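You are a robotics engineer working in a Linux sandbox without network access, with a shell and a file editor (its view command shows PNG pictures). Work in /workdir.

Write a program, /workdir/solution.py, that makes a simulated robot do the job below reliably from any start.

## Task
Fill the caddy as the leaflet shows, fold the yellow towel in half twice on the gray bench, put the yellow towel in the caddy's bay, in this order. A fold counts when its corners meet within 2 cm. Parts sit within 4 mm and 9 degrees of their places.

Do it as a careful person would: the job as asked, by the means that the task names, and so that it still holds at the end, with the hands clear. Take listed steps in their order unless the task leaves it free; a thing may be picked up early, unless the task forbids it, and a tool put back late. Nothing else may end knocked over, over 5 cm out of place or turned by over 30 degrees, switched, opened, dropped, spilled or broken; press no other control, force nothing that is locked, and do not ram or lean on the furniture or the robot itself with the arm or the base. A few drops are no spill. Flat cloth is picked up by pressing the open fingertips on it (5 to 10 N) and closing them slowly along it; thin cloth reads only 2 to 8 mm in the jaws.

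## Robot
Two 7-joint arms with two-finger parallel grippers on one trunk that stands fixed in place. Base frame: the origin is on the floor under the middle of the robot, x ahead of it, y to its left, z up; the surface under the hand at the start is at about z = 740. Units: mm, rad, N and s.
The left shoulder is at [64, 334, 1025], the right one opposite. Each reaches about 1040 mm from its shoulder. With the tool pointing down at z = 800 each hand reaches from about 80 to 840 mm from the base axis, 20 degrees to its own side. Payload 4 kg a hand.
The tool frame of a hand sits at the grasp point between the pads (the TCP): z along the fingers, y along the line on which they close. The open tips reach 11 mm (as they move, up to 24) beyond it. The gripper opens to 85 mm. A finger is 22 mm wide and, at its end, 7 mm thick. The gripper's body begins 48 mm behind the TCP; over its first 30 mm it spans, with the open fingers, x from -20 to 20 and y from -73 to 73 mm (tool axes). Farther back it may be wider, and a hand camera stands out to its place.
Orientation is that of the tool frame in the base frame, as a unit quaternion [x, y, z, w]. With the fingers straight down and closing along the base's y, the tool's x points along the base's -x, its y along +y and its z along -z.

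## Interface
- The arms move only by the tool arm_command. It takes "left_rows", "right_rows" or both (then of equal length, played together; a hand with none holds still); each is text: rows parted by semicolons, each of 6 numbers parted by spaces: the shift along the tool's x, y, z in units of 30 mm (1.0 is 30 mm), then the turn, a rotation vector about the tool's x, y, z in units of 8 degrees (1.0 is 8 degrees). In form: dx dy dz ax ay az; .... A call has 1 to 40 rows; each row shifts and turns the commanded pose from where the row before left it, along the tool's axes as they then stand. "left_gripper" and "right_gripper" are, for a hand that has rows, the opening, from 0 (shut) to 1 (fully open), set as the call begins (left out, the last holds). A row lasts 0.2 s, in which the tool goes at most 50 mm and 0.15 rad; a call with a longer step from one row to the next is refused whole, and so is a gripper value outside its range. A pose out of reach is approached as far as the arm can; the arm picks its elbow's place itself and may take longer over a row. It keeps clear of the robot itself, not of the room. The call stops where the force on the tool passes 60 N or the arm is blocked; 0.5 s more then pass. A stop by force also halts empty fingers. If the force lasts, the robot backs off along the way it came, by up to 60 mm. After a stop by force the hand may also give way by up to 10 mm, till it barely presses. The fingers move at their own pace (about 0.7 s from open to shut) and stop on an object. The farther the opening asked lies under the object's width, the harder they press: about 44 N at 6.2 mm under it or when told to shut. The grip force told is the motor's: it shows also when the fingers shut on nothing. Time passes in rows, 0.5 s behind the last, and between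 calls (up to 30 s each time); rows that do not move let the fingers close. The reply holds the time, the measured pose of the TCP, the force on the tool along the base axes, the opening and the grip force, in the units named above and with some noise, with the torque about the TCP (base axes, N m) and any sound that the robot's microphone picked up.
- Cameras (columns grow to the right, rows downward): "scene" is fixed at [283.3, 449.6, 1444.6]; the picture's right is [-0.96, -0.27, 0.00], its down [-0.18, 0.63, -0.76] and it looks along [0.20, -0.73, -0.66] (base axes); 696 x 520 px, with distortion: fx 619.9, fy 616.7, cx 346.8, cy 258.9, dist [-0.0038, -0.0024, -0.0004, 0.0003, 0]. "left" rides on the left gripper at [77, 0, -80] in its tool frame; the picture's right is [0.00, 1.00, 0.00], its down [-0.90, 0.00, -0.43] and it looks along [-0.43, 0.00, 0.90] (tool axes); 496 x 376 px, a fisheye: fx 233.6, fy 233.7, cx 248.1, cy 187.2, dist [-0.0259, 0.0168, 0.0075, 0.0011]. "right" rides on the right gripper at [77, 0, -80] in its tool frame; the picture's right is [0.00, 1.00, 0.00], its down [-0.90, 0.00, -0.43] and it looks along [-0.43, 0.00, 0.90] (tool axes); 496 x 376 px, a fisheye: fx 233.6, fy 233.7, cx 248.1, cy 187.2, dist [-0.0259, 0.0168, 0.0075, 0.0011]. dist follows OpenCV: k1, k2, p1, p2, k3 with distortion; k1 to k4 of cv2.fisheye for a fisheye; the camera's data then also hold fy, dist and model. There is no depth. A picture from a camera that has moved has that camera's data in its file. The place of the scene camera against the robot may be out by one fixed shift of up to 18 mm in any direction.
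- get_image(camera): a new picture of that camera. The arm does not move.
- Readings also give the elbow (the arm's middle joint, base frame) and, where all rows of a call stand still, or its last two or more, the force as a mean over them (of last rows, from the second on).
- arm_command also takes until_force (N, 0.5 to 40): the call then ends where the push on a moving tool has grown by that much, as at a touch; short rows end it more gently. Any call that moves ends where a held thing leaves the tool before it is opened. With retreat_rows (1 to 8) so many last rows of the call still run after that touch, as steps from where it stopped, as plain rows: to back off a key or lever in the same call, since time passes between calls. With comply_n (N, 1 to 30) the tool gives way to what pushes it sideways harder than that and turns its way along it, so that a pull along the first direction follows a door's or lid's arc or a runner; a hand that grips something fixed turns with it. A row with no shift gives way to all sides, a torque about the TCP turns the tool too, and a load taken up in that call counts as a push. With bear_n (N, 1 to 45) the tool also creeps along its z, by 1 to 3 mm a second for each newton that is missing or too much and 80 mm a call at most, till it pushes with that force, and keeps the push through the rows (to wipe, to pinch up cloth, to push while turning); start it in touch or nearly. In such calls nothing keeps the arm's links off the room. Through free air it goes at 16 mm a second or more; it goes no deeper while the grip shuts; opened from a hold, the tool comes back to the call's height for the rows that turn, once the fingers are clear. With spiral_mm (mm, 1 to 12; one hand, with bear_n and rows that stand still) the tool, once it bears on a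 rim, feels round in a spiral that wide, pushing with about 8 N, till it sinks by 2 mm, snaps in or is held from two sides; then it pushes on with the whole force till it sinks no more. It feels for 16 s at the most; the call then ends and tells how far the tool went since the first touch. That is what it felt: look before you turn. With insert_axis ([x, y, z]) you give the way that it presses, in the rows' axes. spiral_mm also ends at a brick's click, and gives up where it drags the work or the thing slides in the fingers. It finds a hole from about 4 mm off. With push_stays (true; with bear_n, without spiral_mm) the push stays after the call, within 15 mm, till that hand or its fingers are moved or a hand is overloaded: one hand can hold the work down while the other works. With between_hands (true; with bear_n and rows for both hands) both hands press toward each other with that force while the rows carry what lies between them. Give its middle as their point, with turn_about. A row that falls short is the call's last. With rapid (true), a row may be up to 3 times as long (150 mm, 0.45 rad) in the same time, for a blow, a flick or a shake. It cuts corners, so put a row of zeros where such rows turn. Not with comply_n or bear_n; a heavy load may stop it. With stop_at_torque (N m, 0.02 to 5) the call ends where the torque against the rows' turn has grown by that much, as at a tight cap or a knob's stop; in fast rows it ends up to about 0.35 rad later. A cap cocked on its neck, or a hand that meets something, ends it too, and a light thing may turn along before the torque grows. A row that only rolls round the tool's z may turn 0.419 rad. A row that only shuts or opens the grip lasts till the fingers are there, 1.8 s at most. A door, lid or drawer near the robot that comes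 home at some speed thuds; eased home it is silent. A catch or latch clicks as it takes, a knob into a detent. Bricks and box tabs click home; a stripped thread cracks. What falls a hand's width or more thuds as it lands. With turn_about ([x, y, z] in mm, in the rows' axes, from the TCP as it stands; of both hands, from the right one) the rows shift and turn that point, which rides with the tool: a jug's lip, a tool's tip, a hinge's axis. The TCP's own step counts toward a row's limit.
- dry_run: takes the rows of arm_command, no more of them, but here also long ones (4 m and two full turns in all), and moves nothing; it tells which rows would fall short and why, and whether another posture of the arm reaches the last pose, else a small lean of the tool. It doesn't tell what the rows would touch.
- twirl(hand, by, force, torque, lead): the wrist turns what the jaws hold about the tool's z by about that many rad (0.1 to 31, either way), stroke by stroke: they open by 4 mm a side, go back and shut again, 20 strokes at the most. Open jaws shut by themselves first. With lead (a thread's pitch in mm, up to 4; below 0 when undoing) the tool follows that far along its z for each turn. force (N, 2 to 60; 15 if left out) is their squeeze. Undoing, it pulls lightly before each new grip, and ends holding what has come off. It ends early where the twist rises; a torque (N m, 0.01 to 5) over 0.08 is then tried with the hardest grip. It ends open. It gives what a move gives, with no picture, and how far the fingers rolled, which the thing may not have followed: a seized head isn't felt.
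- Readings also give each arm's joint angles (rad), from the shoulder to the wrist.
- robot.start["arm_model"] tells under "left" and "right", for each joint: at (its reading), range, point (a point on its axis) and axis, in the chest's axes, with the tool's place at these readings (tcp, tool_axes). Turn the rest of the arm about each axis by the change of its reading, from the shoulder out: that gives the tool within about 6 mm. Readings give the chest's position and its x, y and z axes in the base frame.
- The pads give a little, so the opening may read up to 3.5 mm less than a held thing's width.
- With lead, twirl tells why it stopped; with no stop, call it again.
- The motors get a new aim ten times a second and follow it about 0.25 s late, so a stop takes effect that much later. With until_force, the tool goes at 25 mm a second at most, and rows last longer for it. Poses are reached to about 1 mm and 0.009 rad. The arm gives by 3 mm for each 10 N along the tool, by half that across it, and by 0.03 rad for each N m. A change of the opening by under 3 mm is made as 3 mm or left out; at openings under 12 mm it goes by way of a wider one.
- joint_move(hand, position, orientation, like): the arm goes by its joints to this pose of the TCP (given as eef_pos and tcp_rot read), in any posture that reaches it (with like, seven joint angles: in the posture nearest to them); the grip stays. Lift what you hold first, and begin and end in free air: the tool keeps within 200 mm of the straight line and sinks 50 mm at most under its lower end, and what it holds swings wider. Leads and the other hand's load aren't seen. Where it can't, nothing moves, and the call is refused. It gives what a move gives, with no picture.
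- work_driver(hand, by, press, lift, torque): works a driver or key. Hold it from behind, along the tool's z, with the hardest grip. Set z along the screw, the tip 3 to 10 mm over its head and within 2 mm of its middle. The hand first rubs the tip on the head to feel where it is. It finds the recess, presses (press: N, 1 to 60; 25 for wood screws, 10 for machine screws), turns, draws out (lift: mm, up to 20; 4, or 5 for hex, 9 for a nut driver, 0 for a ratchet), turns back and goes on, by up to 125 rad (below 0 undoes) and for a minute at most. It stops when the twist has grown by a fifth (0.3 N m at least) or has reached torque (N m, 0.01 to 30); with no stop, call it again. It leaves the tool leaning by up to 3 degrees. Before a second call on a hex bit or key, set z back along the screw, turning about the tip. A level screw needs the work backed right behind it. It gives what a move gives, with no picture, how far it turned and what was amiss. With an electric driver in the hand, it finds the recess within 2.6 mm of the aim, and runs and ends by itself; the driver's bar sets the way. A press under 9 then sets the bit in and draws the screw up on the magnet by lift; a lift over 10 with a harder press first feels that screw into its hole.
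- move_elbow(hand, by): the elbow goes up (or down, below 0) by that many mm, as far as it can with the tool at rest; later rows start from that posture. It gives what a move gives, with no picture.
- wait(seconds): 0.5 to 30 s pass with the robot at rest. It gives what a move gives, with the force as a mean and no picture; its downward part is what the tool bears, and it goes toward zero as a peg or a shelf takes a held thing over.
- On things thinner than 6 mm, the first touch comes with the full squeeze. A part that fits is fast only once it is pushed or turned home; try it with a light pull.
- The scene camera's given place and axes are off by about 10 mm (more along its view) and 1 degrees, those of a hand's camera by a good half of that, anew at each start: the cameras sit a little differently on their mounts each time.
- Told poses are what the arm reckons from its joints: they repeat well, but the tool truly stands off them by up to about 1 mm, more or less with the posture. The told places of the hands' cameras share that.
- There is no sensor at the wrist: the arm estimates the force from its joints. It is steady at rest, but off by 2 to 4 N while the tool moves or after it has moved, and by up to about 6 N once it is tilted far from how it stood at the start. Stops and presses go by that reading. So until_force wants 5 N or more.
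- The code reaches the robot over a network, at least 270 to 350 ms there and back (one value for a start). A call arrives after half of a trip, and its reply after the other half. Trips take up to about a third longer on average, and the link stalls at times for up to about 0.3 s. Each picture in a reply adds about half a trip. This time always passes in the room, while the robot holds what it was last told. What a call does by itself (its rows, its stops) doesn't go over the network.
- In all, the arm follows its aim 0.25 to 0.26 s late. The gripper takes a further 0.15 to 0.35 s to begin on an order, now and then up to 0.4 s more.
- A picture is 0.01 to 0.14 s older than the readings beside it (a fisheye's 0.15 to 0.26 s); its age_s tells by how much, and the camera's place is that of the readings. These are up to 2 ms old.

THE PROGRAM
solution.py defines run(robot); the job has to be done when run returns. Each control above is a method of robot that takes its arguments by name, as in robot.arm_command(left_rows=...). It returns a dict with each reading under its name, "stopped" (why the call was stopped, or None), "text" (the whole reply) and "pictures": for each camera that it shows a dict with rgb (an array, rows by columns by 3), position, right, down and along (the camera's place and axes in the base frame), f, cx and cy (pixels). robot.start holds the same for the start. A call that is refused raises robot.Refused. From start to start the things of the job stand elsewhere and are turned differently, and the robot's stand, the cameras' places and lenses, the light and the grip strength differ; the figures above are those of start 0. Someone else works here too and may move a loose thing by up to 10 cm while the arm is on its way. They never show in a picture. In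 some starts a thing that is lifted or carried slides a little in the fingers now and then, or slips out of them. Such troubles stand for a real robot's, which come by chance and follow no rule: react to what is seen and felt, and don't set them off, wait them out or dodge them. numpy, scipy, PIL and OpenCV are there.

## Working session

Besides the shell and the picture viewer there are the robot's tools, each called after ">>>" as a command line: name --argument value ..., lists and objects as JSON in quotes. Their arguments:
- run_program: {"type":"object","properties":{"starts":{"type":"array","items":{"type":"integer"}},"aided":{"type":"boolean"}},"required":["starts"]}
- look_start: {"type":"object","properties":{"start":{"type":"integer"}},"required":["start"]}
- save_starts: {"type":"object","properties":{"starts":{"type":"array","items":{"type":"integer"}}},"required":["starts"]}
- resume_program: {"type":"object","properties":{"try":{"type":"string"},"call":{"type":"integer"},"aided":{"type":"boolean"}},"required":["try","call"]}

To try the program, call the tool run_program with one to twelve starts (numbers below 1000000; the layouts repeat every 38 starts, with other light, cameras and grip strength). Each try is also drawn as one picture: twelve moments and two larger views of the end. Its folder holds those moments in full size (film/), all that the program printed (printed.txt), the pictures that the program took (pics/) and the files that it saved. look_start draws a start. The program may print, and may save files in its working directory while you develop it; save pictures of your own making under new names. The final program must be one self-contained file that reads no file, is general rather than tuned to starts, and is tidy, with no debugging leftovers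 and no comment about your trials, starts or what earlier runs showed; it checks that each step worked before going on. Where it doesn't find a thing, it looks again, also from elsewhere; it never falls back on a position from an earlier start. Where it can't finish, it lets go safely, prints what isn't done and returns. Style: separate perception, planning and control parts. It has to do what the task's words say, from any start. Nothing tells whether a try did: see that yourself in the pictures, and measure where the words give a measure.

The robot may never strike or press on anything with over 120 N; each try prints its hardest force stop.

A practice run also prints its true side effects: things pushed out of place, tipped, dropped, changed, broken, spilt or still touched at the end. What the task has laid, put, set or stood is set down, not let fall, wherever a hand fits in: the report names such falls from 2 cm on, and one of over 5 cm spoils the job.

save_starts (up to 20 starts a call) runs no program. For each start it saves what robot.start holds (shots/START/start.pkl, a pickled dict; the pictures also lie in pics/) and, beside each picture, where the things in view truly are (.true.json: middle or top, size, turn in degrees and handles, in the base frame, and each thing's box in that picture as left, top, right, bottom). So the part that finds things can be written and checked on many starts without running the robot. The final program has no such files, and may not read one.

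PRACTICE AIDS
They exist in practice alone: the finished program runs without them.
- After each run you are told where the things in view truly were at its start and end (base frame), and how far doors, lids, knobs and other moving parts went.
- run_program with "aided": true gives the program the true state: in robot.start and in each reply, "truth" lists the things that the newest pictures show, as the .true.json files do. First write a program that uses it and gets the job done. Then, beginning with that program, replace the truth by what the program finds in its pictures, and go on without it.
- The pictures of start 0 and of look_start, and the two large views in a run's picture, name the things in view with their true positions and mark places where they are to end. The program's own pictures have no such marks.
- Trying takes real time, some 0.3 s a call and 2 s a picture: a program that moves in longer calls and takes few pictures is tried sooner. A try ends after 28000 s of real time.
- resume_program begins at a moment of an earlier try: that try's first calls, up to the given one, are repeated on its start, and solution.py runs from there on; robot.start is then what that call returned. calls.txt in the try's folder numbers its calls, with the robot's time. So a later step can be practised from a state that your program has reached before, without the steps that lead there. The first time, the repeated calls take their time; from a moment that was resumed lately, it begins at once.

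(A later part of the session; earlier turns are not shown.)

```bash
cd /workdir && cat src/36_cloth.py src/46_fold.py src/50_job.py
```

```text
# ============================================================================
# Planning: handling the towel
# ============================================================================

FINGERTIPS = vec(0, 0, fingertip_reach(0))
# After no, one and two folds: by how much a side may be too long, too short or bent, and a corner blunt.
TOLERANCES = ((9, 12, 9.5, 11.5), (9, 22, 10, 11), (9, 22, 11, 14))
RUN_UP = 125.0    # hanging cloth first grazes the bench this far, so that its hem trails and does not tuck under
HEM_PINCH = 38.0  # the opening with which a hem is pinched


class Site:
    """The free part of the bench left of the caddy; places on it count from its near right corner."""

    def __init__(self, scene):
        front, _, _, left = scene.bench
        x, y = CADDY_HALF
        caddy = scene.caddy.apply(box_corners(-x, x, -y, y, 0, 0))[:, 1].max()
        self.corner = vec(max(front, 280), max(caddy + 45, min(-60, left - 490)), BENCH_Z)

    def at(self, ahead, aside, height=0.0):
        return self.corner + (ahead, aside, height)

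    @property
    def overhead(self):
        """Where a hand holds the towel up so that it hangs clear of everything."""
        return vec(520, self.corner[1] + 120, 1395)


@dataclass(frozen=True)
class Station:
    """A point on the way of held cloth, and the way it faces there."""
    point: np.ndarray
    direction: float = 0.0
    lean: float = 0.0  # how far the fingers lean that way
    bank: float = 0.0  # how steeply the line from the right hand to the left one rises

    def moved(self, ahead=0.0, up=0.0, lean=None):
        point = self.point + ahead * heading(self.direction) + up * UP
        return Station(point, self.direction, self.lean if lean is None else lean)


@dataclass(frozen=True)
class Hold:
    """How a hand stands to a station: how far to its left, with its camera on which side, and leaning toward that."""
    aside: float = 0.0
    facing: float = 0.0
    splay: float = 0.0

    def pose(self, reach, station, opening=0.0, slack=0.14):
        R = rot_z(station.direction) @ rot_y(-station.lean) @ hand_down(self.facing, self.splay)
        point = station.point + rot_z(station.direction) @ rot_x(station.bank) @ vec(0, self.aside, 0)
        return leaned(reach, point, R, fingertip_reach(opening) * UP, slack)


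def leaned(reach, point, R, offset, slack=0.14):
    """A tool pose that has its point `offset` at a point, with axes R or tilted as little as the arm needs."""
    angles = np.radians(np.arange(-60, 61, 3))
    tilts = np.array(list(itertools.product(angles, angles)))
    closing = unit(at_height(R[:, 1], 0))
    axes = Rotation.from_rotvec(tilts @ [np.cross(closing, UP), closing]).as_matrix() @ R
    places = point - axes @ offset
    lack = np.maximum(slack - reach.slack(*reach.joints(places, axes)), 0)
    best = (np.hypot(tilts[:, 0], 1.4 * tilts[:, 1]) + 20 * lack).argmin()
    return Pose(places[best], axes[best])


def overlook(reach, camera):
    """A pose of the right hand from which its camera looks down from a place."""
    return leaned(reach, camera, hand_down(80, 10), CAMERA_AT, 0.2)


def rest_pose(reach, site, side):
    """Where a hand waits while the other works on the site."""
    station = Station(site.at(120, 500, 250), 60) if side == "left" else Station(site.at(100, -230, 300), -20)
    return Hold().pose(reach, station)


def level_hold(side, half=0.0):
    """The hold of a hand that reaches in from its own side with level fingers, its camera underneath."""
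    return Hold(SIDES[side] * half, 105 * SIDES[side], -85)


def tip_pinch(outline, tip, inset, facing):
    """The station and hold that pinch a tip of the cloth, with the camera about on the side `facing`."""
    inward = outline.inward(tip)
    return Station(tip + inset * heading(inward), inward), Hold(facing=90 if wrap(facing - inward) > 0 else -90)


def pair_pinch(left, right):
    """The station between two points, facing across the line through them, and half their distance."""
    return Station((left + right) / 2, wrap(bearing(left - right) - 90)), distance(left, right) / 2


def middle_pinch(panel):
    """The station in the middle of a panel, facing along it, and half its width there."""
    return Station(panel.middle, panel.direction), panel.widths.mean() / 2


@dataclass
class Hem:
    """A side of a spread towel: how little it looks like a true edge, and how to take it."""
    flaw: float
    station: Station
    holds: dict


def hems(outline):
    """Its near and its right side, each between the tips that stick out farthest toward its ends."""
    for ends, facing, doubt in (((135, -140), 90, 0), ((-140, -45), -90, 8)):
        tips = [outline.farthest_along(direction) for direction in ends]
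        edge, half = pair_pinch(*tips)
        bend = np.abs((outline.stretch(*tips) - edge.point) @ heading(edge.direction)).max()
        flaw = np.abs(np.subtract(TOWEL, 2 * half + 3)).min() + bend + doubt
        holds = {side: Hold(sign * (half - 12), facing) for side, sign in SIDES.items()}
        yield Hem(flaw, edge.moved(HEM_PINCH / 2 - 5, lean=2), holds)


def best_hem(outline, reaches):
    """The soundest side that both hands can take with their fingers well upright."""
    def cost(hem):
        poses = [hem.holds[side].pose(reach, hem.station) for side, reach in reaches.items()]
        return hem.flaw + 1.5 * max(180 - tilt_of(pose) for pose in poses)

    return min(hems(outline), key=cost)


def caddy_gaps(points, caddy):
    """How far points lie outside the caddy; below 0 inside it."""
    local = np.abs(caddy.local(points)[:, :2]) - CADDY_HALF
    return np.where(local.max(axis=1) > 0, np.linalg.norm(np.maximum(local, 0), axis=1), local.max(axis=1))


def lies_in_bay(outline, caddy):
    x, y, _ = caddy.local(outline.border).T
    inside = x.min() > INSERT_END - 8 and x.max() < CADDY_HALF[0] + 2 and np.abs(y).max() < CADDY_HALF[1] + 2
    return inside and 0.19 < outline.area / np.prod(TOWEL) < 0.3


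def heap_tip(outline, scene):
    """A point that sticks out of a heap, away from the caddy's walls and the bench's edge, and toward the right arm."""
    room = np.minimum(np.abs(caddy_gaps(outline.border, scene.caddy)), outline.border[:, 0] - scene.bench[0] + 35)
    out = outline.border - outline.middle
    score = np.linalg.norm(out, axis=1) + 0.3 * out @ heading(200) + 4 * np.minimum(room, 50)
    return outline.border[score.argmax()]


def trailing(start, end):
    """Stations that hang cloth from one hand over a point, then draw it out along the bench toward another."""
    direction = bearing(end - start)
    last = Station(end, direction).moved(up=15)
    return [Station(start, direction).moved(up=450), last.moved(-25, 10), last]


def wheeling(start, end, banks):
    """Stations that wheel two hands round each other, while their middle goes from one point to another."""
    count = int(abs(banks[1] - banks[0]) / 20) + 2
    return [Station(point, bank=bank) for point, bank in zip(np.linspace(start, end, count), np.linspace(*banks, count))][1:]


def laying(last, length, trail=0.0):
    """Stations that lay hanging cloth of about a length flat on the bench, drawing it up to the last one.

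    It first hangs still for a moment, from fingers that lean back by `trail`.
    """
    first = last.moved(-length - RUN_UP, length + 18, -trail)
    return [*[first.moved(up=15)] * 6, first, last.moved(-length, length - 38, -trail),
            last.moved(-length / 2, length / 2 - 25, (last.lean - trail) / 2), last.moved(-25, 3), last]


def turning(start, end, early):
    """Stations that lift cloth at one station and turn it on its way to another; the share `early` while it rises."""
    turn = wrap(end.direction - start.direction)
    shares = np.linspace(early, 1, int(abs(turn) / 30) + 2)[:-1]
    first = at_height(start.point, end.point[2])
    return [start.moved(up=40, lean=0),
            *(Station(first + (end.point - first) * s, start.direction + turn * s) for s in shares), end]


def stowing(start, caddy, lead):
    """Stations that turn the folded towel on the bench and draw it over the caddy's left wall into the bay.

    The fingers hold it `lead` ahead of its middle.
    """
    def in_caddy(x, y, z, direction):
        return Station(caddy.apply(vec(x, y, z)), caddy.yaw + direction)

    entry = in_caddy(25, 225, 12, -72)
    turn = wrap(entry.direction - start.direction)
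    first, last = (station.moved(-lead - 30).point for station in (start, entry))
    swing = [Station(at_height(first + (last - first) * s, entry.point[2]), start.direction + turn * s ** 1.5)
             .moved(lead + 30) for s in np.linspace(0, 1, 6)]
    x = BAY_MIDDLE[0]
    return swing + [in_caddy(x - 20, 195, 50, -76), in_caddy(x, 125, 55, -86), in_caddy(x, 60, 50, -90),
                    in_caddy(x, 30, 35, -90), in_caddy(x, -lead, 16, -90)]


def sheet_size(panel):
    """The towel's length and width, the way round that it lies."""
    return TOWEL if panel.lengths.mean() > panel.widths.mean() else TOWEL[::-1]


def misfit(panel, sheet, folds):
    """How far a panel is from a sheet folded so many times, turned a quarter each time; up to 1 it is neat.

    A side that is too long shows layers that do not meet; one that is a little short may only be puffed up.
    """
    longer, shorter, stray, blunt = TOLERANCES[folds]
    length, width = (sheet, (sheet[1], sheet[0] / 2), (sheet[1] / 2, sheet[0] / 2))[folds]
    excess = np.r_[panel.lengths - length, panel.widths - width]
    return max(excess.max() / longer, -excess.min() / shorter, panel.strays.max() / stray, panel.blunts.max() / blunt)


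# ============================================================================
# Control: folding the towel and stowing it
# ============================================================================

class Folder:
    """Opens the towel out, folds it and lays it in the bay; each step is chosen from a new look at it."""

    def __init__(self, rig, scene):
        self.rig, self.scene = rig, scene
        self.arms = self.left, self.right = rig.left, rig.right
        self.place = scene.caddy.apply(vec(40, 230, 0))  # where the towel is expected
        self.sheet = TOWEL  # its length and width, the way round that it last lay flat
        self.folds = 0
        self.openings = 0   # how often it has been opened out
        self.layings = 0    # how often it may still be laid anew before it is opened out again

    @property
    def site(self):
        return Site(self.scene)

    def fold_and_stow(self):
        troubles = 0
        for _ in range(40):
            try:
                if troubles > 1:
                    troubles = 0
                    self.fetch()
                elif self.advance():
                    return
                troubles = 0
            except (Trouble, self.rig.robot.Refused) as trouble:
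                print(f"towel: {trouble}")
                troubles += 1
                self.let_go()
        raise Trouble("the towel could not be folded and laid in the bay")

    def advance(self):
        """Look at the towel and take the step that it calls for; True once it lies folded in the bay."""
        self.rest(self.left)
        if self.folds == 2:
            watch_caddy(self.right, self.scene)
        outline = self.look(self.place, (400, 330, 270)[self.folds], (3, 5, 10)[self.folds])
        panel = outline.panel(10)
        hem = best_hem(outline, {arm.side: arm.reach for arm in self.arms})
        if self.folds == 2 and lies_in_bay(outline, self.scene.caddy):
            return True
        while self.folds and not self.is_neat(panel, self.folds):
            self.folds -= 1
        if caddy_gaps(outline.border, self.scene.caddy).min() < 0:
            self.fetch()
        elif self.folds == 2:
            self.stow(panel)
        elif self.folds == 1:
            self.fold_strip(panel)
        elif self.is_neat(panel, 0):
            self.fold_sheet(panel)
        elif self.layings and outline.area > 0.5 * np.prod(TOWEL) and hem.flaw < 70:
            self.lay_anew(hem)
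        else:
            self.open_out(outline)
        return False

    def is_neat(self, panel, folds):
        return misfit(panel, self.sheet if folds else sheet_size(panel), folds) < 1 + 0.1 * max(self.openings - 2, 0)

    def clear_caddy(self):
        """Take the towel away if it lies on the caddy or close by it."""
        if caddy_gaps(self.look(self.place, 380, 15).border, self.scene.caddy).min() < 20:
            self.fetch()

    # ---- the steps

    def fetch(self):
        """Take the towel from wherever it lies and draw it out on the site."""
        arm, site = self.right, self.site
        self.rest(self.left)
        self.folds = self.layings = 0
        outline = self.look(self.place, 380, 15)
        self.lift_heap(arm, outline, heap_tip(outline, self.scene))
        self.lay({arm: Hold(facing=70)}, trailing(site.at(75, 220), site.at(330, 60)), 40)
        self.place = site.at(200, 140)

    def open_out(self, outline):
        """Get two opposite corners in hand, then two neighbouring ones, and lay the towel flat by these."""
        site = self.site
        self.place = site.at(200, 170)
        self.openings += 1
        holds = self.pair(min(self.take_opposite_corners(outline) + 60, 372) / 2, -90)
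        self.convey(holds, [Station(site.at(100, 170, 310))] + laying(Station(site.at(290, 200, 12)), 200)[6:])
        self.release([self.right], 40)
        triangle = self.look(site.at(130, 200), 270, 3, whole=False)
        edge, half = pair_pinch(self.fingertips(self.left), triangle.farthest_along(165))
        self.pinch({self.right: Hold(14 - half, 90)}, edge.moved(9, lean=2), 28)
        self.lay_flat(self.pair(half - 7), edge)
        self.layings = 4

    def take_opposite_corners(self, outline):
        """Hang the towel from one hand and catch its lowest corner with the other, by turns; tells the last length."""
        tip, top = heap_tip(outline, self.scene), self.site.overhead
        holder = self.left if tip[1] > self.site.at(0, 170)[1] else self.right
        self.rest(self.rig.other(holder))
        self.lift_heap(holder, outline, tip)
        length = self.catch_lowest(self.rig.other(holder))
        for turn in range(4):
            sure = turn > 0 or self.openings == 1
            holder = self.hand_over(holder, length)
            length = self.catch_lowest(self.rig.other(holder))
            if sure and length > 0.63 * np.hypot(*TOWEL):
                middle = top - length / 2 * UP
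                self.convey({arm: level_hold(arm.side, length / 2 - 10) for arm in self.arms},
                            wheeling(middle, at_height(middle, 1120), (90 * SIDES[holder.side], 0)), 40)
                return length
        raise Trouble("no two opposite corners were found")

    def lift_heap(self, arm, outline, tip):
        station, hold = tip_pinch(outline, tip, 22, 20)
        self.pinch({arm: hold}, station, 40)
        self.convey({arm: Hold()}, [Station(station.point + 380 * UP)], 40)

    def catch_lowest(self, arm):
        """Grip the lowest tip of the towel that hangs from the other hand; tells how far below that hand it was."""
        holder, hold, top = self.rig.other(arm), level_hold(arm.side), self.site.overhead
        ahead, aside = heading(hold.facing + 180), heading(hold.facing + 90)
        for turn, depth in ((0, 21), (-25, 36), (18, 36)):
            self.convey({holder: level_hold(holder.side)}, [Station(top, turn * SIDES[holder.side])], 40, 4)
            views = []
            for offset in (85, -85, 0):
                station = Station(top - 170 * ahead + offset * aside - 255 * UP)
                arm.go(hold.pose(arm.reach, station), Relief(self.scene), FULL_OPENING)
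                views.append(arm.look())
            tip = hanging_tip(views, top, 19)
            if tip is None or tip[2] > top[2] - 200:
                continue
            before, there = (hold.pose(arm.reach, Station(tip + reach * ahead)) for reach in (-65, depth))
            arm.move(before, there, step=30)
            arm.set_opening(0)
            self.squeeze([arm])
            if self.has_cloth(arm):
                return distance(top, arm.pose.apply(FINGERTIPS))
            arm.move(before, opening=FULL_OPENING)
        raise Trouble("its lowest corner could not be caught")

    def hand_over(self, holder, length):
        """Bring the lower hand to the top, and let the towel hang from it alone; tells that hand."""
        sign, top, half = SIDES[holder.side], self.site.overhead, min(length / 2 - 10, 150)
        self.convey({arm: level_hold(arm.side, half) for arm in self.arms},
                    wheeling(top - length / 2 * UP, top + rot_x(-58 * sign) @ vec(0, sign * half, 0),
                             (90 * sign, -58 * sign)), 40)
        holder.set_opening(FULL_OPENING)
        holder.move(holder.aim.backed(55), settle=0)
        return self.rig.other(holder)

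    def pair(self, half, right_facing=90):
        return {self.left: Hold(half, 90), self.right: Hold(-half, right_facing)}

    def lay_anew(self, hem):
        """Take a spread towel by the ends of a side, hang it and lay it flat."""
        holds = {arm: hem.holds[arm.side] for arm in self.arms}
        self.layings -= 1
        self.pinch(holds, hem.station, HEM_PINCH)
        self.lay_flat(holds, hem.station)

    def lay_flat(self, holds, start):
        """Hang the towel by the ends of a hem, lay it in the near right corner of the site and smooth that hem."""
        self.convey(holds, turning(start, Station(self.site.at(100, 170, 335)), 0.3), 35, 0)
        half = self.tauten()
        holds = {arm: replace(hold, aside=SIDES[arm.side] * half) for arm, hold in holds.items()}
        last = Station(self.site.at(315, 22 + half, 12))
        self.place = self.site.at(180, 22 + half)
        self.convey(holds, laying(last, 272))
        self.wipe(holds, last)

    def wipe(self, holds, station):
        """Let go of a hem and brush it out flat with the fingertips."""
        self.rig.play({arm: [arm.aim] for arm in holds}, 28, 0)
        stroke = station.moved(up=-8), station.moved(55, -8), station.moved(45, 80)
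        self.rig.move({arm: [replace(hold, aside=hold.aside + SIDES[arm.side] * out).pose(arm.reach, point, 28, 0.05)
                             for point, out in zip(stroke, (0, 8, 8))] for arm, hold in holds.items()}, 15, settle=0)

    def tauten(self):
        """Draw the hands apart until the cloth between them is taut; tells half their distance."""
        room = max(TOWEL) - 12 - distance(*map(self.fingertips, self.arms))
        self.rig.move({arm: [arm.aim.shifted(SIDES[arm.side] * room / 2 * heading(90))] for arm in self.arms},
                      2, until_force=6)
        return distance(*map(self.fingertips, self.arms)) / 2 - 2

    def fold_sheet(self, panel):
        """Lift the towel by the middles of two sides, so that it hangs double, and lay it along the site."""
        start, half = middle_pinch(panel)
        holds = {self.left: Hold(half - 13, 90), self.right: Hold(13 - half, 90)}
        self.sheet = sheet_size(panel)
        self.pinch(holds, start.moved(-3), 50)
        self.lay_doubled(holds, start, Station(self.site.at(228, 68, 12), -62, -30), panel.lengths.mean() / 2 - 19)

    def fold_strip(self, panel):
        """Do the same with the halved towel, whose crease lies on the right."""
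        start, half = middle_pinch(panel)
        holds = {self.left: Hold(half - 16, 90), self.right: Hold(9 - half, -90, -8)}
        self.pinch(holds, start.moved(-4), 70, 10)
        self.lay_doubled(holds, start, Station(self.site.at(205, 115, 12), 0, -30), panel.lengths.mean() / 2 - 30)

    def stow(self, panel):
        """Pinch all layers at the last crease and draw the towel into the bay."""
        holds, half = {self.right: Hold(0, 90)}, panel.lengths.mean() / 2
        start = Station(panel.middle, panel.direction).moved(half + 4 - FULL_OPENING / 2)
        self.pinch(holds, start, FULL_OPENING, 10, -40)
        self.place = self.scene.caddy.apply(BAY_MIDDLE)
        self.convey(holds, stowing(start.moved(-40), self.scene.caddy, half - 62), 13)
        self.release([self.right], FULL_OPENING)

    # ---- looking and handling

    def look(self, point, height, thickness, whole=True):
        """The towel's outline, seen from over a point and, if need be, from elsewhere too."""
        arm, views = self.right, []
        elsewhere = [self.site.at(200, 200), self.scene.caddy.p, self.site.at(100, 0), self.site.at(300, 100)]
        for _ in range(6):
            arm.go(overlook(arm.reach, at_height(point, BENCH_Z + height)), Relief(self.scene), FULL_OPENING)
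            views.append(arm.look())
            outline = find_towel(views, self.scene, thickness)
            if outline is None and elsewhere:
                point, height = elsewhere.pop(0), 400
            elif outline is not None and whole and len(outline.cut) and len(views) < 4:
                point = (outline.cut.mean(axis=0) + outline.middle) / 2
            elif outline is not None:
                self.place = outline.middle
                return outline
        raise Trouble("the towel was not found")

    def rest(self, arm):
        pose = rest_pose(arm.reach, self.site, arm.side)
        if not arm.is_at(pose):
            arm.go(pose, Relief(self.scene))

    @staticmethod
    def fingertips(arm):
        return at_height(arm.pose.apply(FINGERTIPS), BENCH_Z)

    @staticmethod
    def has_cloth(arm):
        return 0.3 < arm.width < 16

    def pinch(self, holds, station, opening, force=7, sweep=0.0):
        """Pinch the cloth at a station; a hand that misses it tries again with its fingers wider apart."""
        for arm in sorted(holds, key=lambda arm: arm is self.left):
            arm.go(holds[arm].pose(arm.reach, station.moved(up=100), opening), Relief(self.scene), opening)
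        for width in np.minimum(opening + vec(0, 16, 32), FULL_OPENING):
            self.gather({arm: hold.pose(arm.reach, station.moved(up=8), width, 0.05) for arm, hold in holds.items()},
                        width, force, sweep * heading(station.direction))
            holds = {arm: hold for arm, hold in holds.items() if not self.has_cloth(arm)}
            if not holds:
                return
        self.release([arm for arm in self.arms if arm in holds or self.has_cloth(arm)], opening)
        raise Trouble("the fingers did not catch it")

    def gather(self, poses, opening, force, sweep):
        """Press the open fingertips on the cloth and close them along it, shifting by `sweep` meanwhile."""
        self.rig.move({arm: [pose.shifted(45 * UP)] for arm, pose in poses.items()}, 30, opening, 0)
        self.rig.move({arm: [pose] for arm, pose in poses.items()}, until_force=force + 3)
        self.rig.play({arm: [arm.aim] * 6 for arm in poses}, settle=0, bear_n=force)
        rows = round(opening / 4.4) if sweep.any() else 1
        self.rig.play({arm: between(arm.aim, arm.aim.shifted(sweep), rows) for arm in poses}, 0, bear_n=force)
        for arm in poses:
            if arm.width > (5.5, 5.5, 10)[self.folds]:
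                self.unjam(arm)
        self.squeeze(list(poses))

    @staticmethod
    def unjam(arm):
        """Tip over a pleat that stands crosswise between the pads and holds them apart."""
        upright = arm.aim
        tipped = upright.turned(rot_vector(0.24 * upright.R[:, 0]), upright.apply(FINGERTIPS)).shifted(3 * UP)
        arm.move(tipped, opening=18)
        arm.set_opening(0)
        arm.move(upright, settle=0)

    def squeeze(self, arms):
        """Ease and shut the fingers again where the cloth has yielded and left them without force."""
        for _ in range(2):
            slack = {arm: [arm.aim] for arm in arms if arm.grip_force < 10}
            for opening in (4.5, 0) if slack else ():
                self.rig.play(slack, opening, 0)

    def convey(self, holds, stations, step=28.0, settle=1):
        """Take held cloth through stations."""
        paths = {arm: [hold.pose(arm.reach, station) for station in stations] for arm, hold in holds.items()}
        stopped = self.rig.move(paths, step, settle=settle)
        if stopped or not all(arm.is_at(path[-1]) for arm, path in paths.items()):
            raise Trouble(f"the hands did not get it to its place: {stopped or 'out of reach'}")
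        if not all(self.has_cloth(arm) for arm in holds):
            raise Trouble("it slipped from the fingers")

    def lay(self, holds, stations, opening):
        self.convey(holds, stations)
        self.release(list(holds), opening)

    def lay_doubled(self, holds, start, last, length):
        """Lift the cloth until it hangs double and so long, let it come to rest, and lay it up to the last station."""
        stations = laying(last, length, 25)
        self.folds, self.layings = self.folds + 1, 0
        self.place = at_height(last.moved(-length / 2).point, BENCH_Z)
        self.lay(holds, turning(start, stations[0], 0) + stations, 16)

    def release(self, arms, opening):
        """Open the fingers, draw them out of the cloth and rise."""
        self.rig.play({arm: [arm.aim] for arm in arms}, opening, 0)
        paths = {}
        for arm in arms:
            clear = arm.pose.backed(35).apply(FINGERTIPS)
            paths[arm] = [leaned(arm.reach, point, arm.pose.R, FINGERTIPS) for point in (clear, clear + 60 * UP)]
        self.rig.move(paths, 15, settle=0)

    def let_go(self):
        """Open the fingers and withdraw, after laying on the site whatever hangs from them."""
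        holder = next(filter(self.has_cloth, self.arms), None)
        for arm in self.arms:
            if arm is not holder and not arm.is_at(rest_pose(arm.reach, self.site, arm.side)):
                self.release([arm], 60)
                self.rest(arm)
        if holder:
            self.place = self.site.at(170, 150)
            height = np.clip(holder.pose.p[2] - BENCH_Z, 150, 330)
            self.lay({holder: Hold(facing=45)}, [Station(self.site.at(110, 170, height)),
                                                 Station(self.site.at(260, 130, 25))], 60)
# ============================================================================
# The job
# ============================================================================

def run(robot):
    rig = Rig(robot)
    undone = ["filling the caddy", "folding the towel and laying it in the bay"]
    try:
        scene, views = survey(rig)
        folder = Folder(rig, scene)
        folder.clear_caddy()
        find_parts(rig.right, scene, views)
        Packer(rig.right, scene).fill()
        undone.pop(0)
        folder.fold_and_stow()
        undone.pop(0)
    except (Trouble, robot.Refused) as trouble:
        print(f"Not done: {' and '.join(undone)} ({trouble}).")
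    withdraw(rig)
    if not undone:
        print("Done: the caddy is filled and the folded towel lies in its bay.")


def withdraw(rig):
    """Leave both hands empty and clear of everything."""
    for arm in (rig.left, rig.right):
        try:
            if arm.holds():
                arm.move(arm.pose.at_height(BENCH_Z), until_force=8)
                arm.set_opening(min(arm.width + 16, FULL_OPENING))
            rise_and_park(arm)
        except (Trouble, rig.robot.Refused) as trouble:
            print(f"The {arm.side} arm is not parked: {trouble}.")
```

```bash
cd /workdir && cat src/28_towel.py src/40_arm.py src/90_dev.py
```

```text
# ============================================================================
# Perception: the towel
# ============================================================================

class Outline:
    """The towel's border as seen from above, as points round it."""

    def __init__(self, border, cut):
        self.border = border
        self.cut = cut  # the points at which it runs out of sight
        moments = cv2.moments(np.float32(border[:, :2]))
        self.area = moments["m00"]
        self.middle = vec(moments["m10"] / self.area, moments["m01"] / self.area, BENCH_Z)

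    def farthest_along(self, direction):
        return self.border[(self.border @ heading(direction)).argmax()]

    def index(self, point):
        return np.linalg.norm(self.border - point, axis=1).argmin()

    def stretch(self, start, end):
        """The border's points from one of them to another, the shorter way round."""
        first, last = sorted((self.index(start), self.index(end)))
        return min(self.border[first:last + 1], np.vstack([self.border[last:], self.border[:first + 1]]), key=len)

    def inward(self, point):
        """The direction into the cloth from a point on the border."""
        around = np.roll(self.border, 25 - self.index(point), axis=0)[:51]
        chord = around[-12:].mean(axis=0) - around[:12].mean(axis=0)
        return bearing(chord) + 90

    def side(self, frame, half):
        """The straight line, as a point and its outward normal, along the side at x = half[0] of a frame."""
        x, y, _ = frame.local(self.border).T
        on_side = (x > 0) & (np.abs(y) < half[1] - 16)
        slope, offset = least_squares(lambda line: np.polyval(line, y[on_side]) - x[on_side], [0, half[0]],
                                      loss="soft_l1").x
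        return frame.apply(vec(offset, 0, 0)), frame.R @ unit(vec(1, -slope, 0))

    def panel(self, direction):
        """The four-sided figure that fits the border, facing about in a direction."""
        centre, size, turn = cv2.minAreaRect(np.float32(self.border[:, :2]))
        first = round(wrap(direction - turn) / 90)
        sides = [self.side(Pose([*centre, BENCH_Z], rot_z(turn + 90 * k)), np.roll(size, k) / 2)
                 for k in range(first, first + 4)]
        corners = [np.linalg.solve([n, m, UP], [n @ p, m @ q, BENCH_Z])
                   for (p, n), (q, m) in zip(sides, sides[1:] + sides[:1])]
        beyond = np.array([(self.border - p) @ n for p, n in sides[1:] + sides[:1]])
        strays = np.where(beyond == beyond.max(axis=0), np.abs(beyond), 0).max(axis=1)
        blunts = [distance(corner, self.border[self.index(corner)]) for corner in corners]
        return Panel(np.array(corners), strays, np.array(blunts))


@dataclass
class Panel:
    """Cloth that lies as a rectangle, more or less."""
    corners: np.ndarray  # far left, near left, near right, far right
    strays: np.ndarray   # how far the border leaves the side that follows each corner
    blunts: np.ndarray   # how far the cloth falls short of each corner

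    @property
    def middle(self):
        return self.corners.mean(axis=0)

    @property
    def direction(self):
        return bearing(self.corners[0] - self.corners[1] + self.corners[3] - self.corners[2])

    @property
    def lengths(self):
        """The lengths of its left and right sides."""
        return vec(distance(*self.corners[:2]), distance(*self.corners[2:]))

    @property
    def widths(self):
        """The lengths of its far and near sides."""
        return vec(distance(*self.corners[::3]), distance(*self.corners[1:3]))


def is_yellow(view, depth):
    """Mask of the pixels that are at least so deep a yellow."""
    red, blue, _ = cv2.split(view.tone)
    return (blue < -depth) & (red > -0.16) & (red < 0.44)


def is_towel(view, scene):
    """1 on the pixels that show the towel, 0 on those where glare may have bleached it, -1 on the others."""
    _, green, blue = cv2.split(cv2.GaussianBlur(view.rgb, (0, 0), 0.7))
    bench = (view.fit("bench") > 3) & (view.clear > 0)
    tint = green - blue - (np.median((green - blue)[bench]) if bench.any() else 25)
    sure = is_yellow(view, 0.22) | (is_yellow(view, 0) & (green > 215) & (tint > 19))
    others = scene.lookalikes(view, "bamboo") | view.cover(scene.part_shapes(), 3)
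    return np.select([others, sure, (green > 232) & (tint > -6)], [-1, 1, 0], -1)


def largest_contour(mask):
    """The cells (column, row) round the largest patch of a mask."""
    contours = cv2.findContours(mask, cv2.RETR_EXTERNAL, cv2.CHAIN_APPROX_NONE)[0]
    return max(contours, key=cv2.contourArea, default=np.zeros((1, 1, 2), np.int32))[:, 0]


def snapped(contour, yellowness):
    """The cells (column, row) of a contour, each moved across it to where the yellow begins."""
    along = unit(np.roll(contour, -4, axis=0) - np.roll(contour, 4, axis=0))
    inward, offsets = along[:, ::-1] * (1, -1), np.arange(-3, 3.1, 0.5)
    profiles = sample(yellowness, contour[:, None] + inward[:, None] * offsets[:, None])
    slope = np.gradient(cv2.GaussianBlur(profiles, (5, 5), 1.2), axis=1)
    return contour + inward * peak_offsets(slope, offsets, slope.argmax(axis=1))[0][:, None]


def find_towel(views, scene, height):
    """The outline of the towel, taken to lie this high over the bench, or None."""
    x0, _, y0, y1 = scene.bench
    grid, level = Grid(x0 - 5, x0 + 620, y0 + 350, y1 + 5, 1.5), BENCH_Z + height
    votes = grid.blend(views, [is_towel(view, scene) for view in views], level)
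    green, blue = (grid.blend(views, [view.rgb[..., k] for view in views], level) for k in (1, 2))
    unseen = grid.blend(views, [1.0] * len(views), level) < 0.5
    seeds = np.int32(np.select([votes > 0.5, unseen | (votes < -0.5)], [2, 1], 0))
    edges = cv2.GaussianBlur(cv2.merge([green, blue, 2 * (green - blue)]), (0, 0), 1)
    cloth = np.uint8(cv2.watershed(np.uint8(np.clip(edges, 0, 255)), seeds) == 2)
    cloth = cv2.morphologyEx(cv2.morphologyEx(cloth, cv2.MORPH_OPEN, disc(1)), cv2.MORPH_CLOSE, disc(3))
    hull = np.zeros_like(cloth)
    fill_hull(hull, largest_contour(cloth), 1)
    contour = largest_contour(cloth | (hull & (votes > -0.5) & (green > 244)))
    if cv2.contourArea(contour) * grid.step ** 2 < 4000:
        return None
    cells = snapped(contour, green - blue)
    border = np.c_[grid.origin + grid.step * cells[:, ::-1], np.full(len(cells), BENCH_Z)]
    return Outline(border, border[cv2.dilate(np.uint8(unseen), disc(3))[contour[:, 1], contour[:, 0]] > 0])


def silhouette(view):
    """Mask of the towel against the room; its thin tips may be only a little yellower than the wall."""
    sure = np.uint8(is_yellow(view, 0.27))
    near, around = (cv2.dilate(sure, disc(radius)) > 0 for radius in (14, 30))
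    wall = np.median(view.tone[around & ~near, 1]) if sure.any() else 0.0
    return cv2.dilate(np.uint8(near & is_yellow(view, np.clip(0.09 - wall, 0.08, 0.27))), disc(1)) > 0


def hanging_tip(views, top, bite):
    """The point `bite` over the lowest tip of the towel that hangs from a point, or None.

    The towel is what is left of the space there after each view has carved away what it shows empty.
    """
    points = top + np.moveaxis(np.mgrid[-128:129:4, -128:129:4, -440:-130:3], 0, -1)
    votes = 0
    for view in views:
        vote = np.float32(np.where(silhouette(view), 1, -3) * view.clear)
        votes = votes + view.sample(vote, points.reshape(len(points), -1, 3))
    labels, count = ndimage.label(votes.reshape(points.shape[:3]) > 1.5, np.ones((3, 3, 3)))
    if count == 0:
        return None
    towel = points[labels == 1 + np.bincount(labels.flat)[1:].argmax()]
    tip = towel[towel[:, 2].argmin()]
    for rise in np.linspace(0, bite, 4)[1:]:
        around = towel[(np.abs(towel[:, 2] - towel[:, 2].min() - rise) < 3) & (np.linalg.norm(towel - tip, axis=1) < 30)]
        tip = around.mean(axis=0) if len(around) else tip
    return tip if len(towel) > 500 else None


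# ============================================================================
# Control: the arms
# ============================================================================

class Trouble(Exception):
    """A step did not work out; the text says which and how."""


class Arm:
    """One arm, its gripper and its camera."""

    def __init__(self, rig, side):
        self.rig, self.side = rig, side
        start = rig.robot.start
        self.reach = Reach(start["arm_model"][side], np.array(start["chest position"], float))
        self.mount = np.zeros(6)
        self.aim = self.pose  # the pose that the motors were last sent to

    def _read(self, name):
        return self.rig.reading[f"{self.side}_{name}"]

    @property
    def pose(self):
        return Pose(self._read("eef_pos"), Rotation.from_quat(self._read("tcp_rot")).as_matrix())

    @property
    def joints(self):
        return np.array(self._read("joint angles"), float)

    @property
    def force(self):
        return np.array(self._read("wrist_force"), float)

    @property
    def width(self):
        return float(self._read("width"))

    @property
    def grip_force(self):
        return float(self._read("finger_force"))

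    def holds(self):
        return self.width > 1 and self.grip_force > 5

    def look(self):
        picture = self.rig.robot.get_image(camera=self.side)["pictures"][self.side]
        return View(picture, self.mount, self.pose, self.width)

    def move(self, *goals, **options):
        """Go through the poses in straight lines; tells why the motion stopped, or None."""
        return self.rig.move({self: goals}, **options)

    def shift(self, shift, **options):
        return self.move(self.aim.shifted(shift), **options)

    def hold_still(self, rows=1, opening=None, **options):
        return self.rig.play({self: [self.aim] * rows}, opening, 0, **options)

    def set_opening(self, opening):
        self.hold_still(1, opening)

    def go(self, goal, relief, opening=None, load=None):
        """Go to a pose over everything in the relief, with the points of a load in the tool frame."""
        self.raise_elbow()
        for by_joints in (False, True):
            if by_joints:
                self.move(next(overhead_poses(self.reach, self.pose), self.pose), opening=opening)
                self.regroup(next(overhead_poses(self.reach, goal), goal), goal)
            path = route(self.reach, relief, self.aim, goal, self.joints, max(self.width, opening or 0), load,
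                         -1.0 if by_joints else -0.03)
            if path:
                self.run(path, opening)
            if self.is_at(goal):
                return
        raise Trouble(f"the {self.side} arm cannot get to a pose")

    def raise_elbow(self):
        shoulder_angle = self.reach.posture([self.pose])[0][0, 1]
        sag = self.reach.shoulder[2] + self.reach.upper * np.cos(shoulder_angle) - self._read("elbow")[2]
        if sag > 30:
            self.rig.note(self.rig.robot.move_elbow(hand=self.side, by=float(min(sag, 400))))

    def run(self, path, opening=None):
        stopped = self.rig.play({self: path}, opening)
        if stopped:
            raise Trouble(f"the {self.side} arm was stopped on its way: {stopped}")

    def look_at(self, point, camera, relief, facing=None):
        """A view of a point from about a place, or None if the arm can't get one."""
        pose = vantage(self.reach, relief, point, camera, self.joints, facing)
        if pose is None:
            return None
        self.go(pose, relief)
        return self.look()

    def is_at(self, goal, slack=9.0):
        return self.pose.is_near(goal, slack, 0.06)

    def regroup(self, goal, onward=None):
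        """Go to a pose by the joints, ending in a posture that is untwisted there or at an onward pose."""
        onward = onward or goal
        like = self.reach.follow(between(onward, goal, 12), self.reach.posture([onward])[0][0])[1]
        try:
            self.rig.note(self.rig.robot.joint_move(
                hand=self.side, position=goal.p.tolist(), like=like.tolist(),
                orientation=Rotation.from_matrix(goal.R).as_quat().tolist()))
        except self.rig.robot.Refused as refusal:
            raise Trouble(f"the {self.side} arm cannot reach a pose: {refusal}")


def row_text(start, end):
    step = start.inverse() @ end
    return " ".join(f"{x:.5f}" for x in (*step.p / 30, *Rotation.from_matrix(step.R).as_rotvec(degrees=True) / 8))


class Rig:
    """The link to the robot: turns paths into rows and keeps the newest reading."""

    def __init__(self, robot):
        self.robot, self.reading = robot, robot.start
        self.left, self.right = Arm(self, "left"), Arm(self, "right")

    def other(self, arm):
        return self.left if arm is self.right else self.right

    def note(self, reading):
        """Take in a reading. An aim that its arm has not reached is given up; a near one is nudged toward it."""
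        self.reading = reading
        for arm in (self.left, self.right):
            near = arm.is_at(arm.aim, 3.0)
            arm.aim = between(arm.aim, arm.pose, 4)[0] if near else arm.pose

    def play(self, paths, opening=None, settle=1, **options):
        """Run dense paths of equal length, one pose a row; tells why the motion stopped, or None."""
        paths = {arm: path + path[-1:] * settle for arm, path in paths.items()}
        for first in range(0, len(next(iter(paths.values()))), 40):
            for arm, path in paths.items():
                poses = [path[first - 1] if first else arm.aim] + path[first:first + 40]
                options[f"{arm.side}_rows"] = ";".join(row_text(a, b) for a, b in zip(poses, poses[1:]))
                arm.aim = poses[-1]
                if opening is not None:
                    options[f"{arm.side}_gripper"] = float(np.clip(opening / FULL_OPENING, 0, 1))
            self.note(self.robot.arm_command(**options))
            if self.reading["stopped"]:
                return self.reading["stopped"]
        return None

    def move(self, goals, step=45.0, opening=None, settle=1, **options):
        """Take one or both hands through their poses, in step with each other."""
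        paths, poses = {arm: [] for arm in goals}, {arm: arm.aim for arm in goals}
        for stage in zip(*goals.values()):
            count = max(rows_needed(poses[arm], goal, step) for arm, goal in zip(goals, stage))
            for arm, goal in zip(goals, stage):
                paths[arm] += between(poses[arm], goal, count)
                poses[arm] = goal
        return self.play(paths, opening, settle, **options)


import builtins, os, time, pickle, json
np.set_printoptions(precision=1, suppress=True, linewidth=170)
_log = open('log.txt', 'w')
def log(*a): builtins.print(*a, file=_log, flush=True)
try: START = int(os.getcwd().split('start')[-1])
except ValueError: START = -1
class Spy:
    """wraps the robot: logs calls, keeps truth"""
    def __init__(s, robot):
        s.r = robot; s.start = robot.start; s.Refused = robot.Refused; s.t0 = time.time(); s.n = 0
        s.truth = {}; s.rec = []; s.trace = []; s.last = robot.start; s.note(robot.start)
    def note(s, r):
        for t in r.get('truth') or []: s.truth[t['name']] = t
    def __getattr__(s, name):
        f = getattr(s.r, name)
        def g(**kw):
            r = f(**kw); s.n += 1; s.note(r)
            if name == 'get_image':
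                log(f"#{s.n} img {kw['camera']}")
                s.rec.append(dict(n=s.n, camera=kw['camera'], truth=r.get('truth'), reading={k: v for k, v in s.last.items() if k not in ('pictures', 'text', 'truth', 'arm_model')}))
                pickle.dump(s.rec, open('rec.pkl', 'wb'))
            elif name != 'dry_run':
                s.last = r
                if 'yellow towel' in s.truth: s.trace.append(dict(n=s.n, t=r['time'], C=np.array(s.truth['yellow towel']['own_corners'], float), **{h: (np.array(r[h + '_eef_pos']), np.array(r[h + '_tcp_rot']), r[h + '_width']) for h in ('left', 'right')})); pickle.dump(s.trace, open('trace.pkl', 'wb'))
                hs = [h for h in ('left', 'right') if h + '_rows' in kw or kw.get('hand') == h]
                opts = {k: (round(v, 2) if isinstance(v, float) else v) for k, v in kw.items() if 'rows' not in k and k not in ('position', 'orientation', 'like', 'hand')}
                if 'out of reach' in r['text'] or 'fell short' in r['text']: log('!! SHORT', [l[:160] for l in r['text'].split('\n') if 'reach' in l or 'short' in l][:1])
                extra = [l for l in r['text'].split('\n') if l and l.split(':')[0] not in r and not l.startswith('truth')]
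                log(f"  #{s.n} {name[:5]} t{r['time']} r{time.time()-s.t0:.0f}", *[f"{h[0]}{np.array(r[h+'_eef_pos'])} F{np.array(r[h+'_wrist_force'])} w{r[h+'_width']}/{r[h+'_finger_force']:.0f} q{np.array(r[h+'_joint angles'])[2:]}" for h in hs], opts or '', (r['stopped'] or '')[:75], *extra)
            return r
        return g
    def at(s, name):
        t = s.truth[name]; return np.array(t.get('centre', t.get('top')), float)
def for_cam(c, R): return Pose(np.array(c, float) - R @ CAMERA_AT, R)
def wrapm(cls, name, after):
    f = getattr(cls, name)
    def g(self, *a, **k):
        r = f(self, *a, **k); after(self, r, *a, **k); return r
    setattr(cls, name, g)
```

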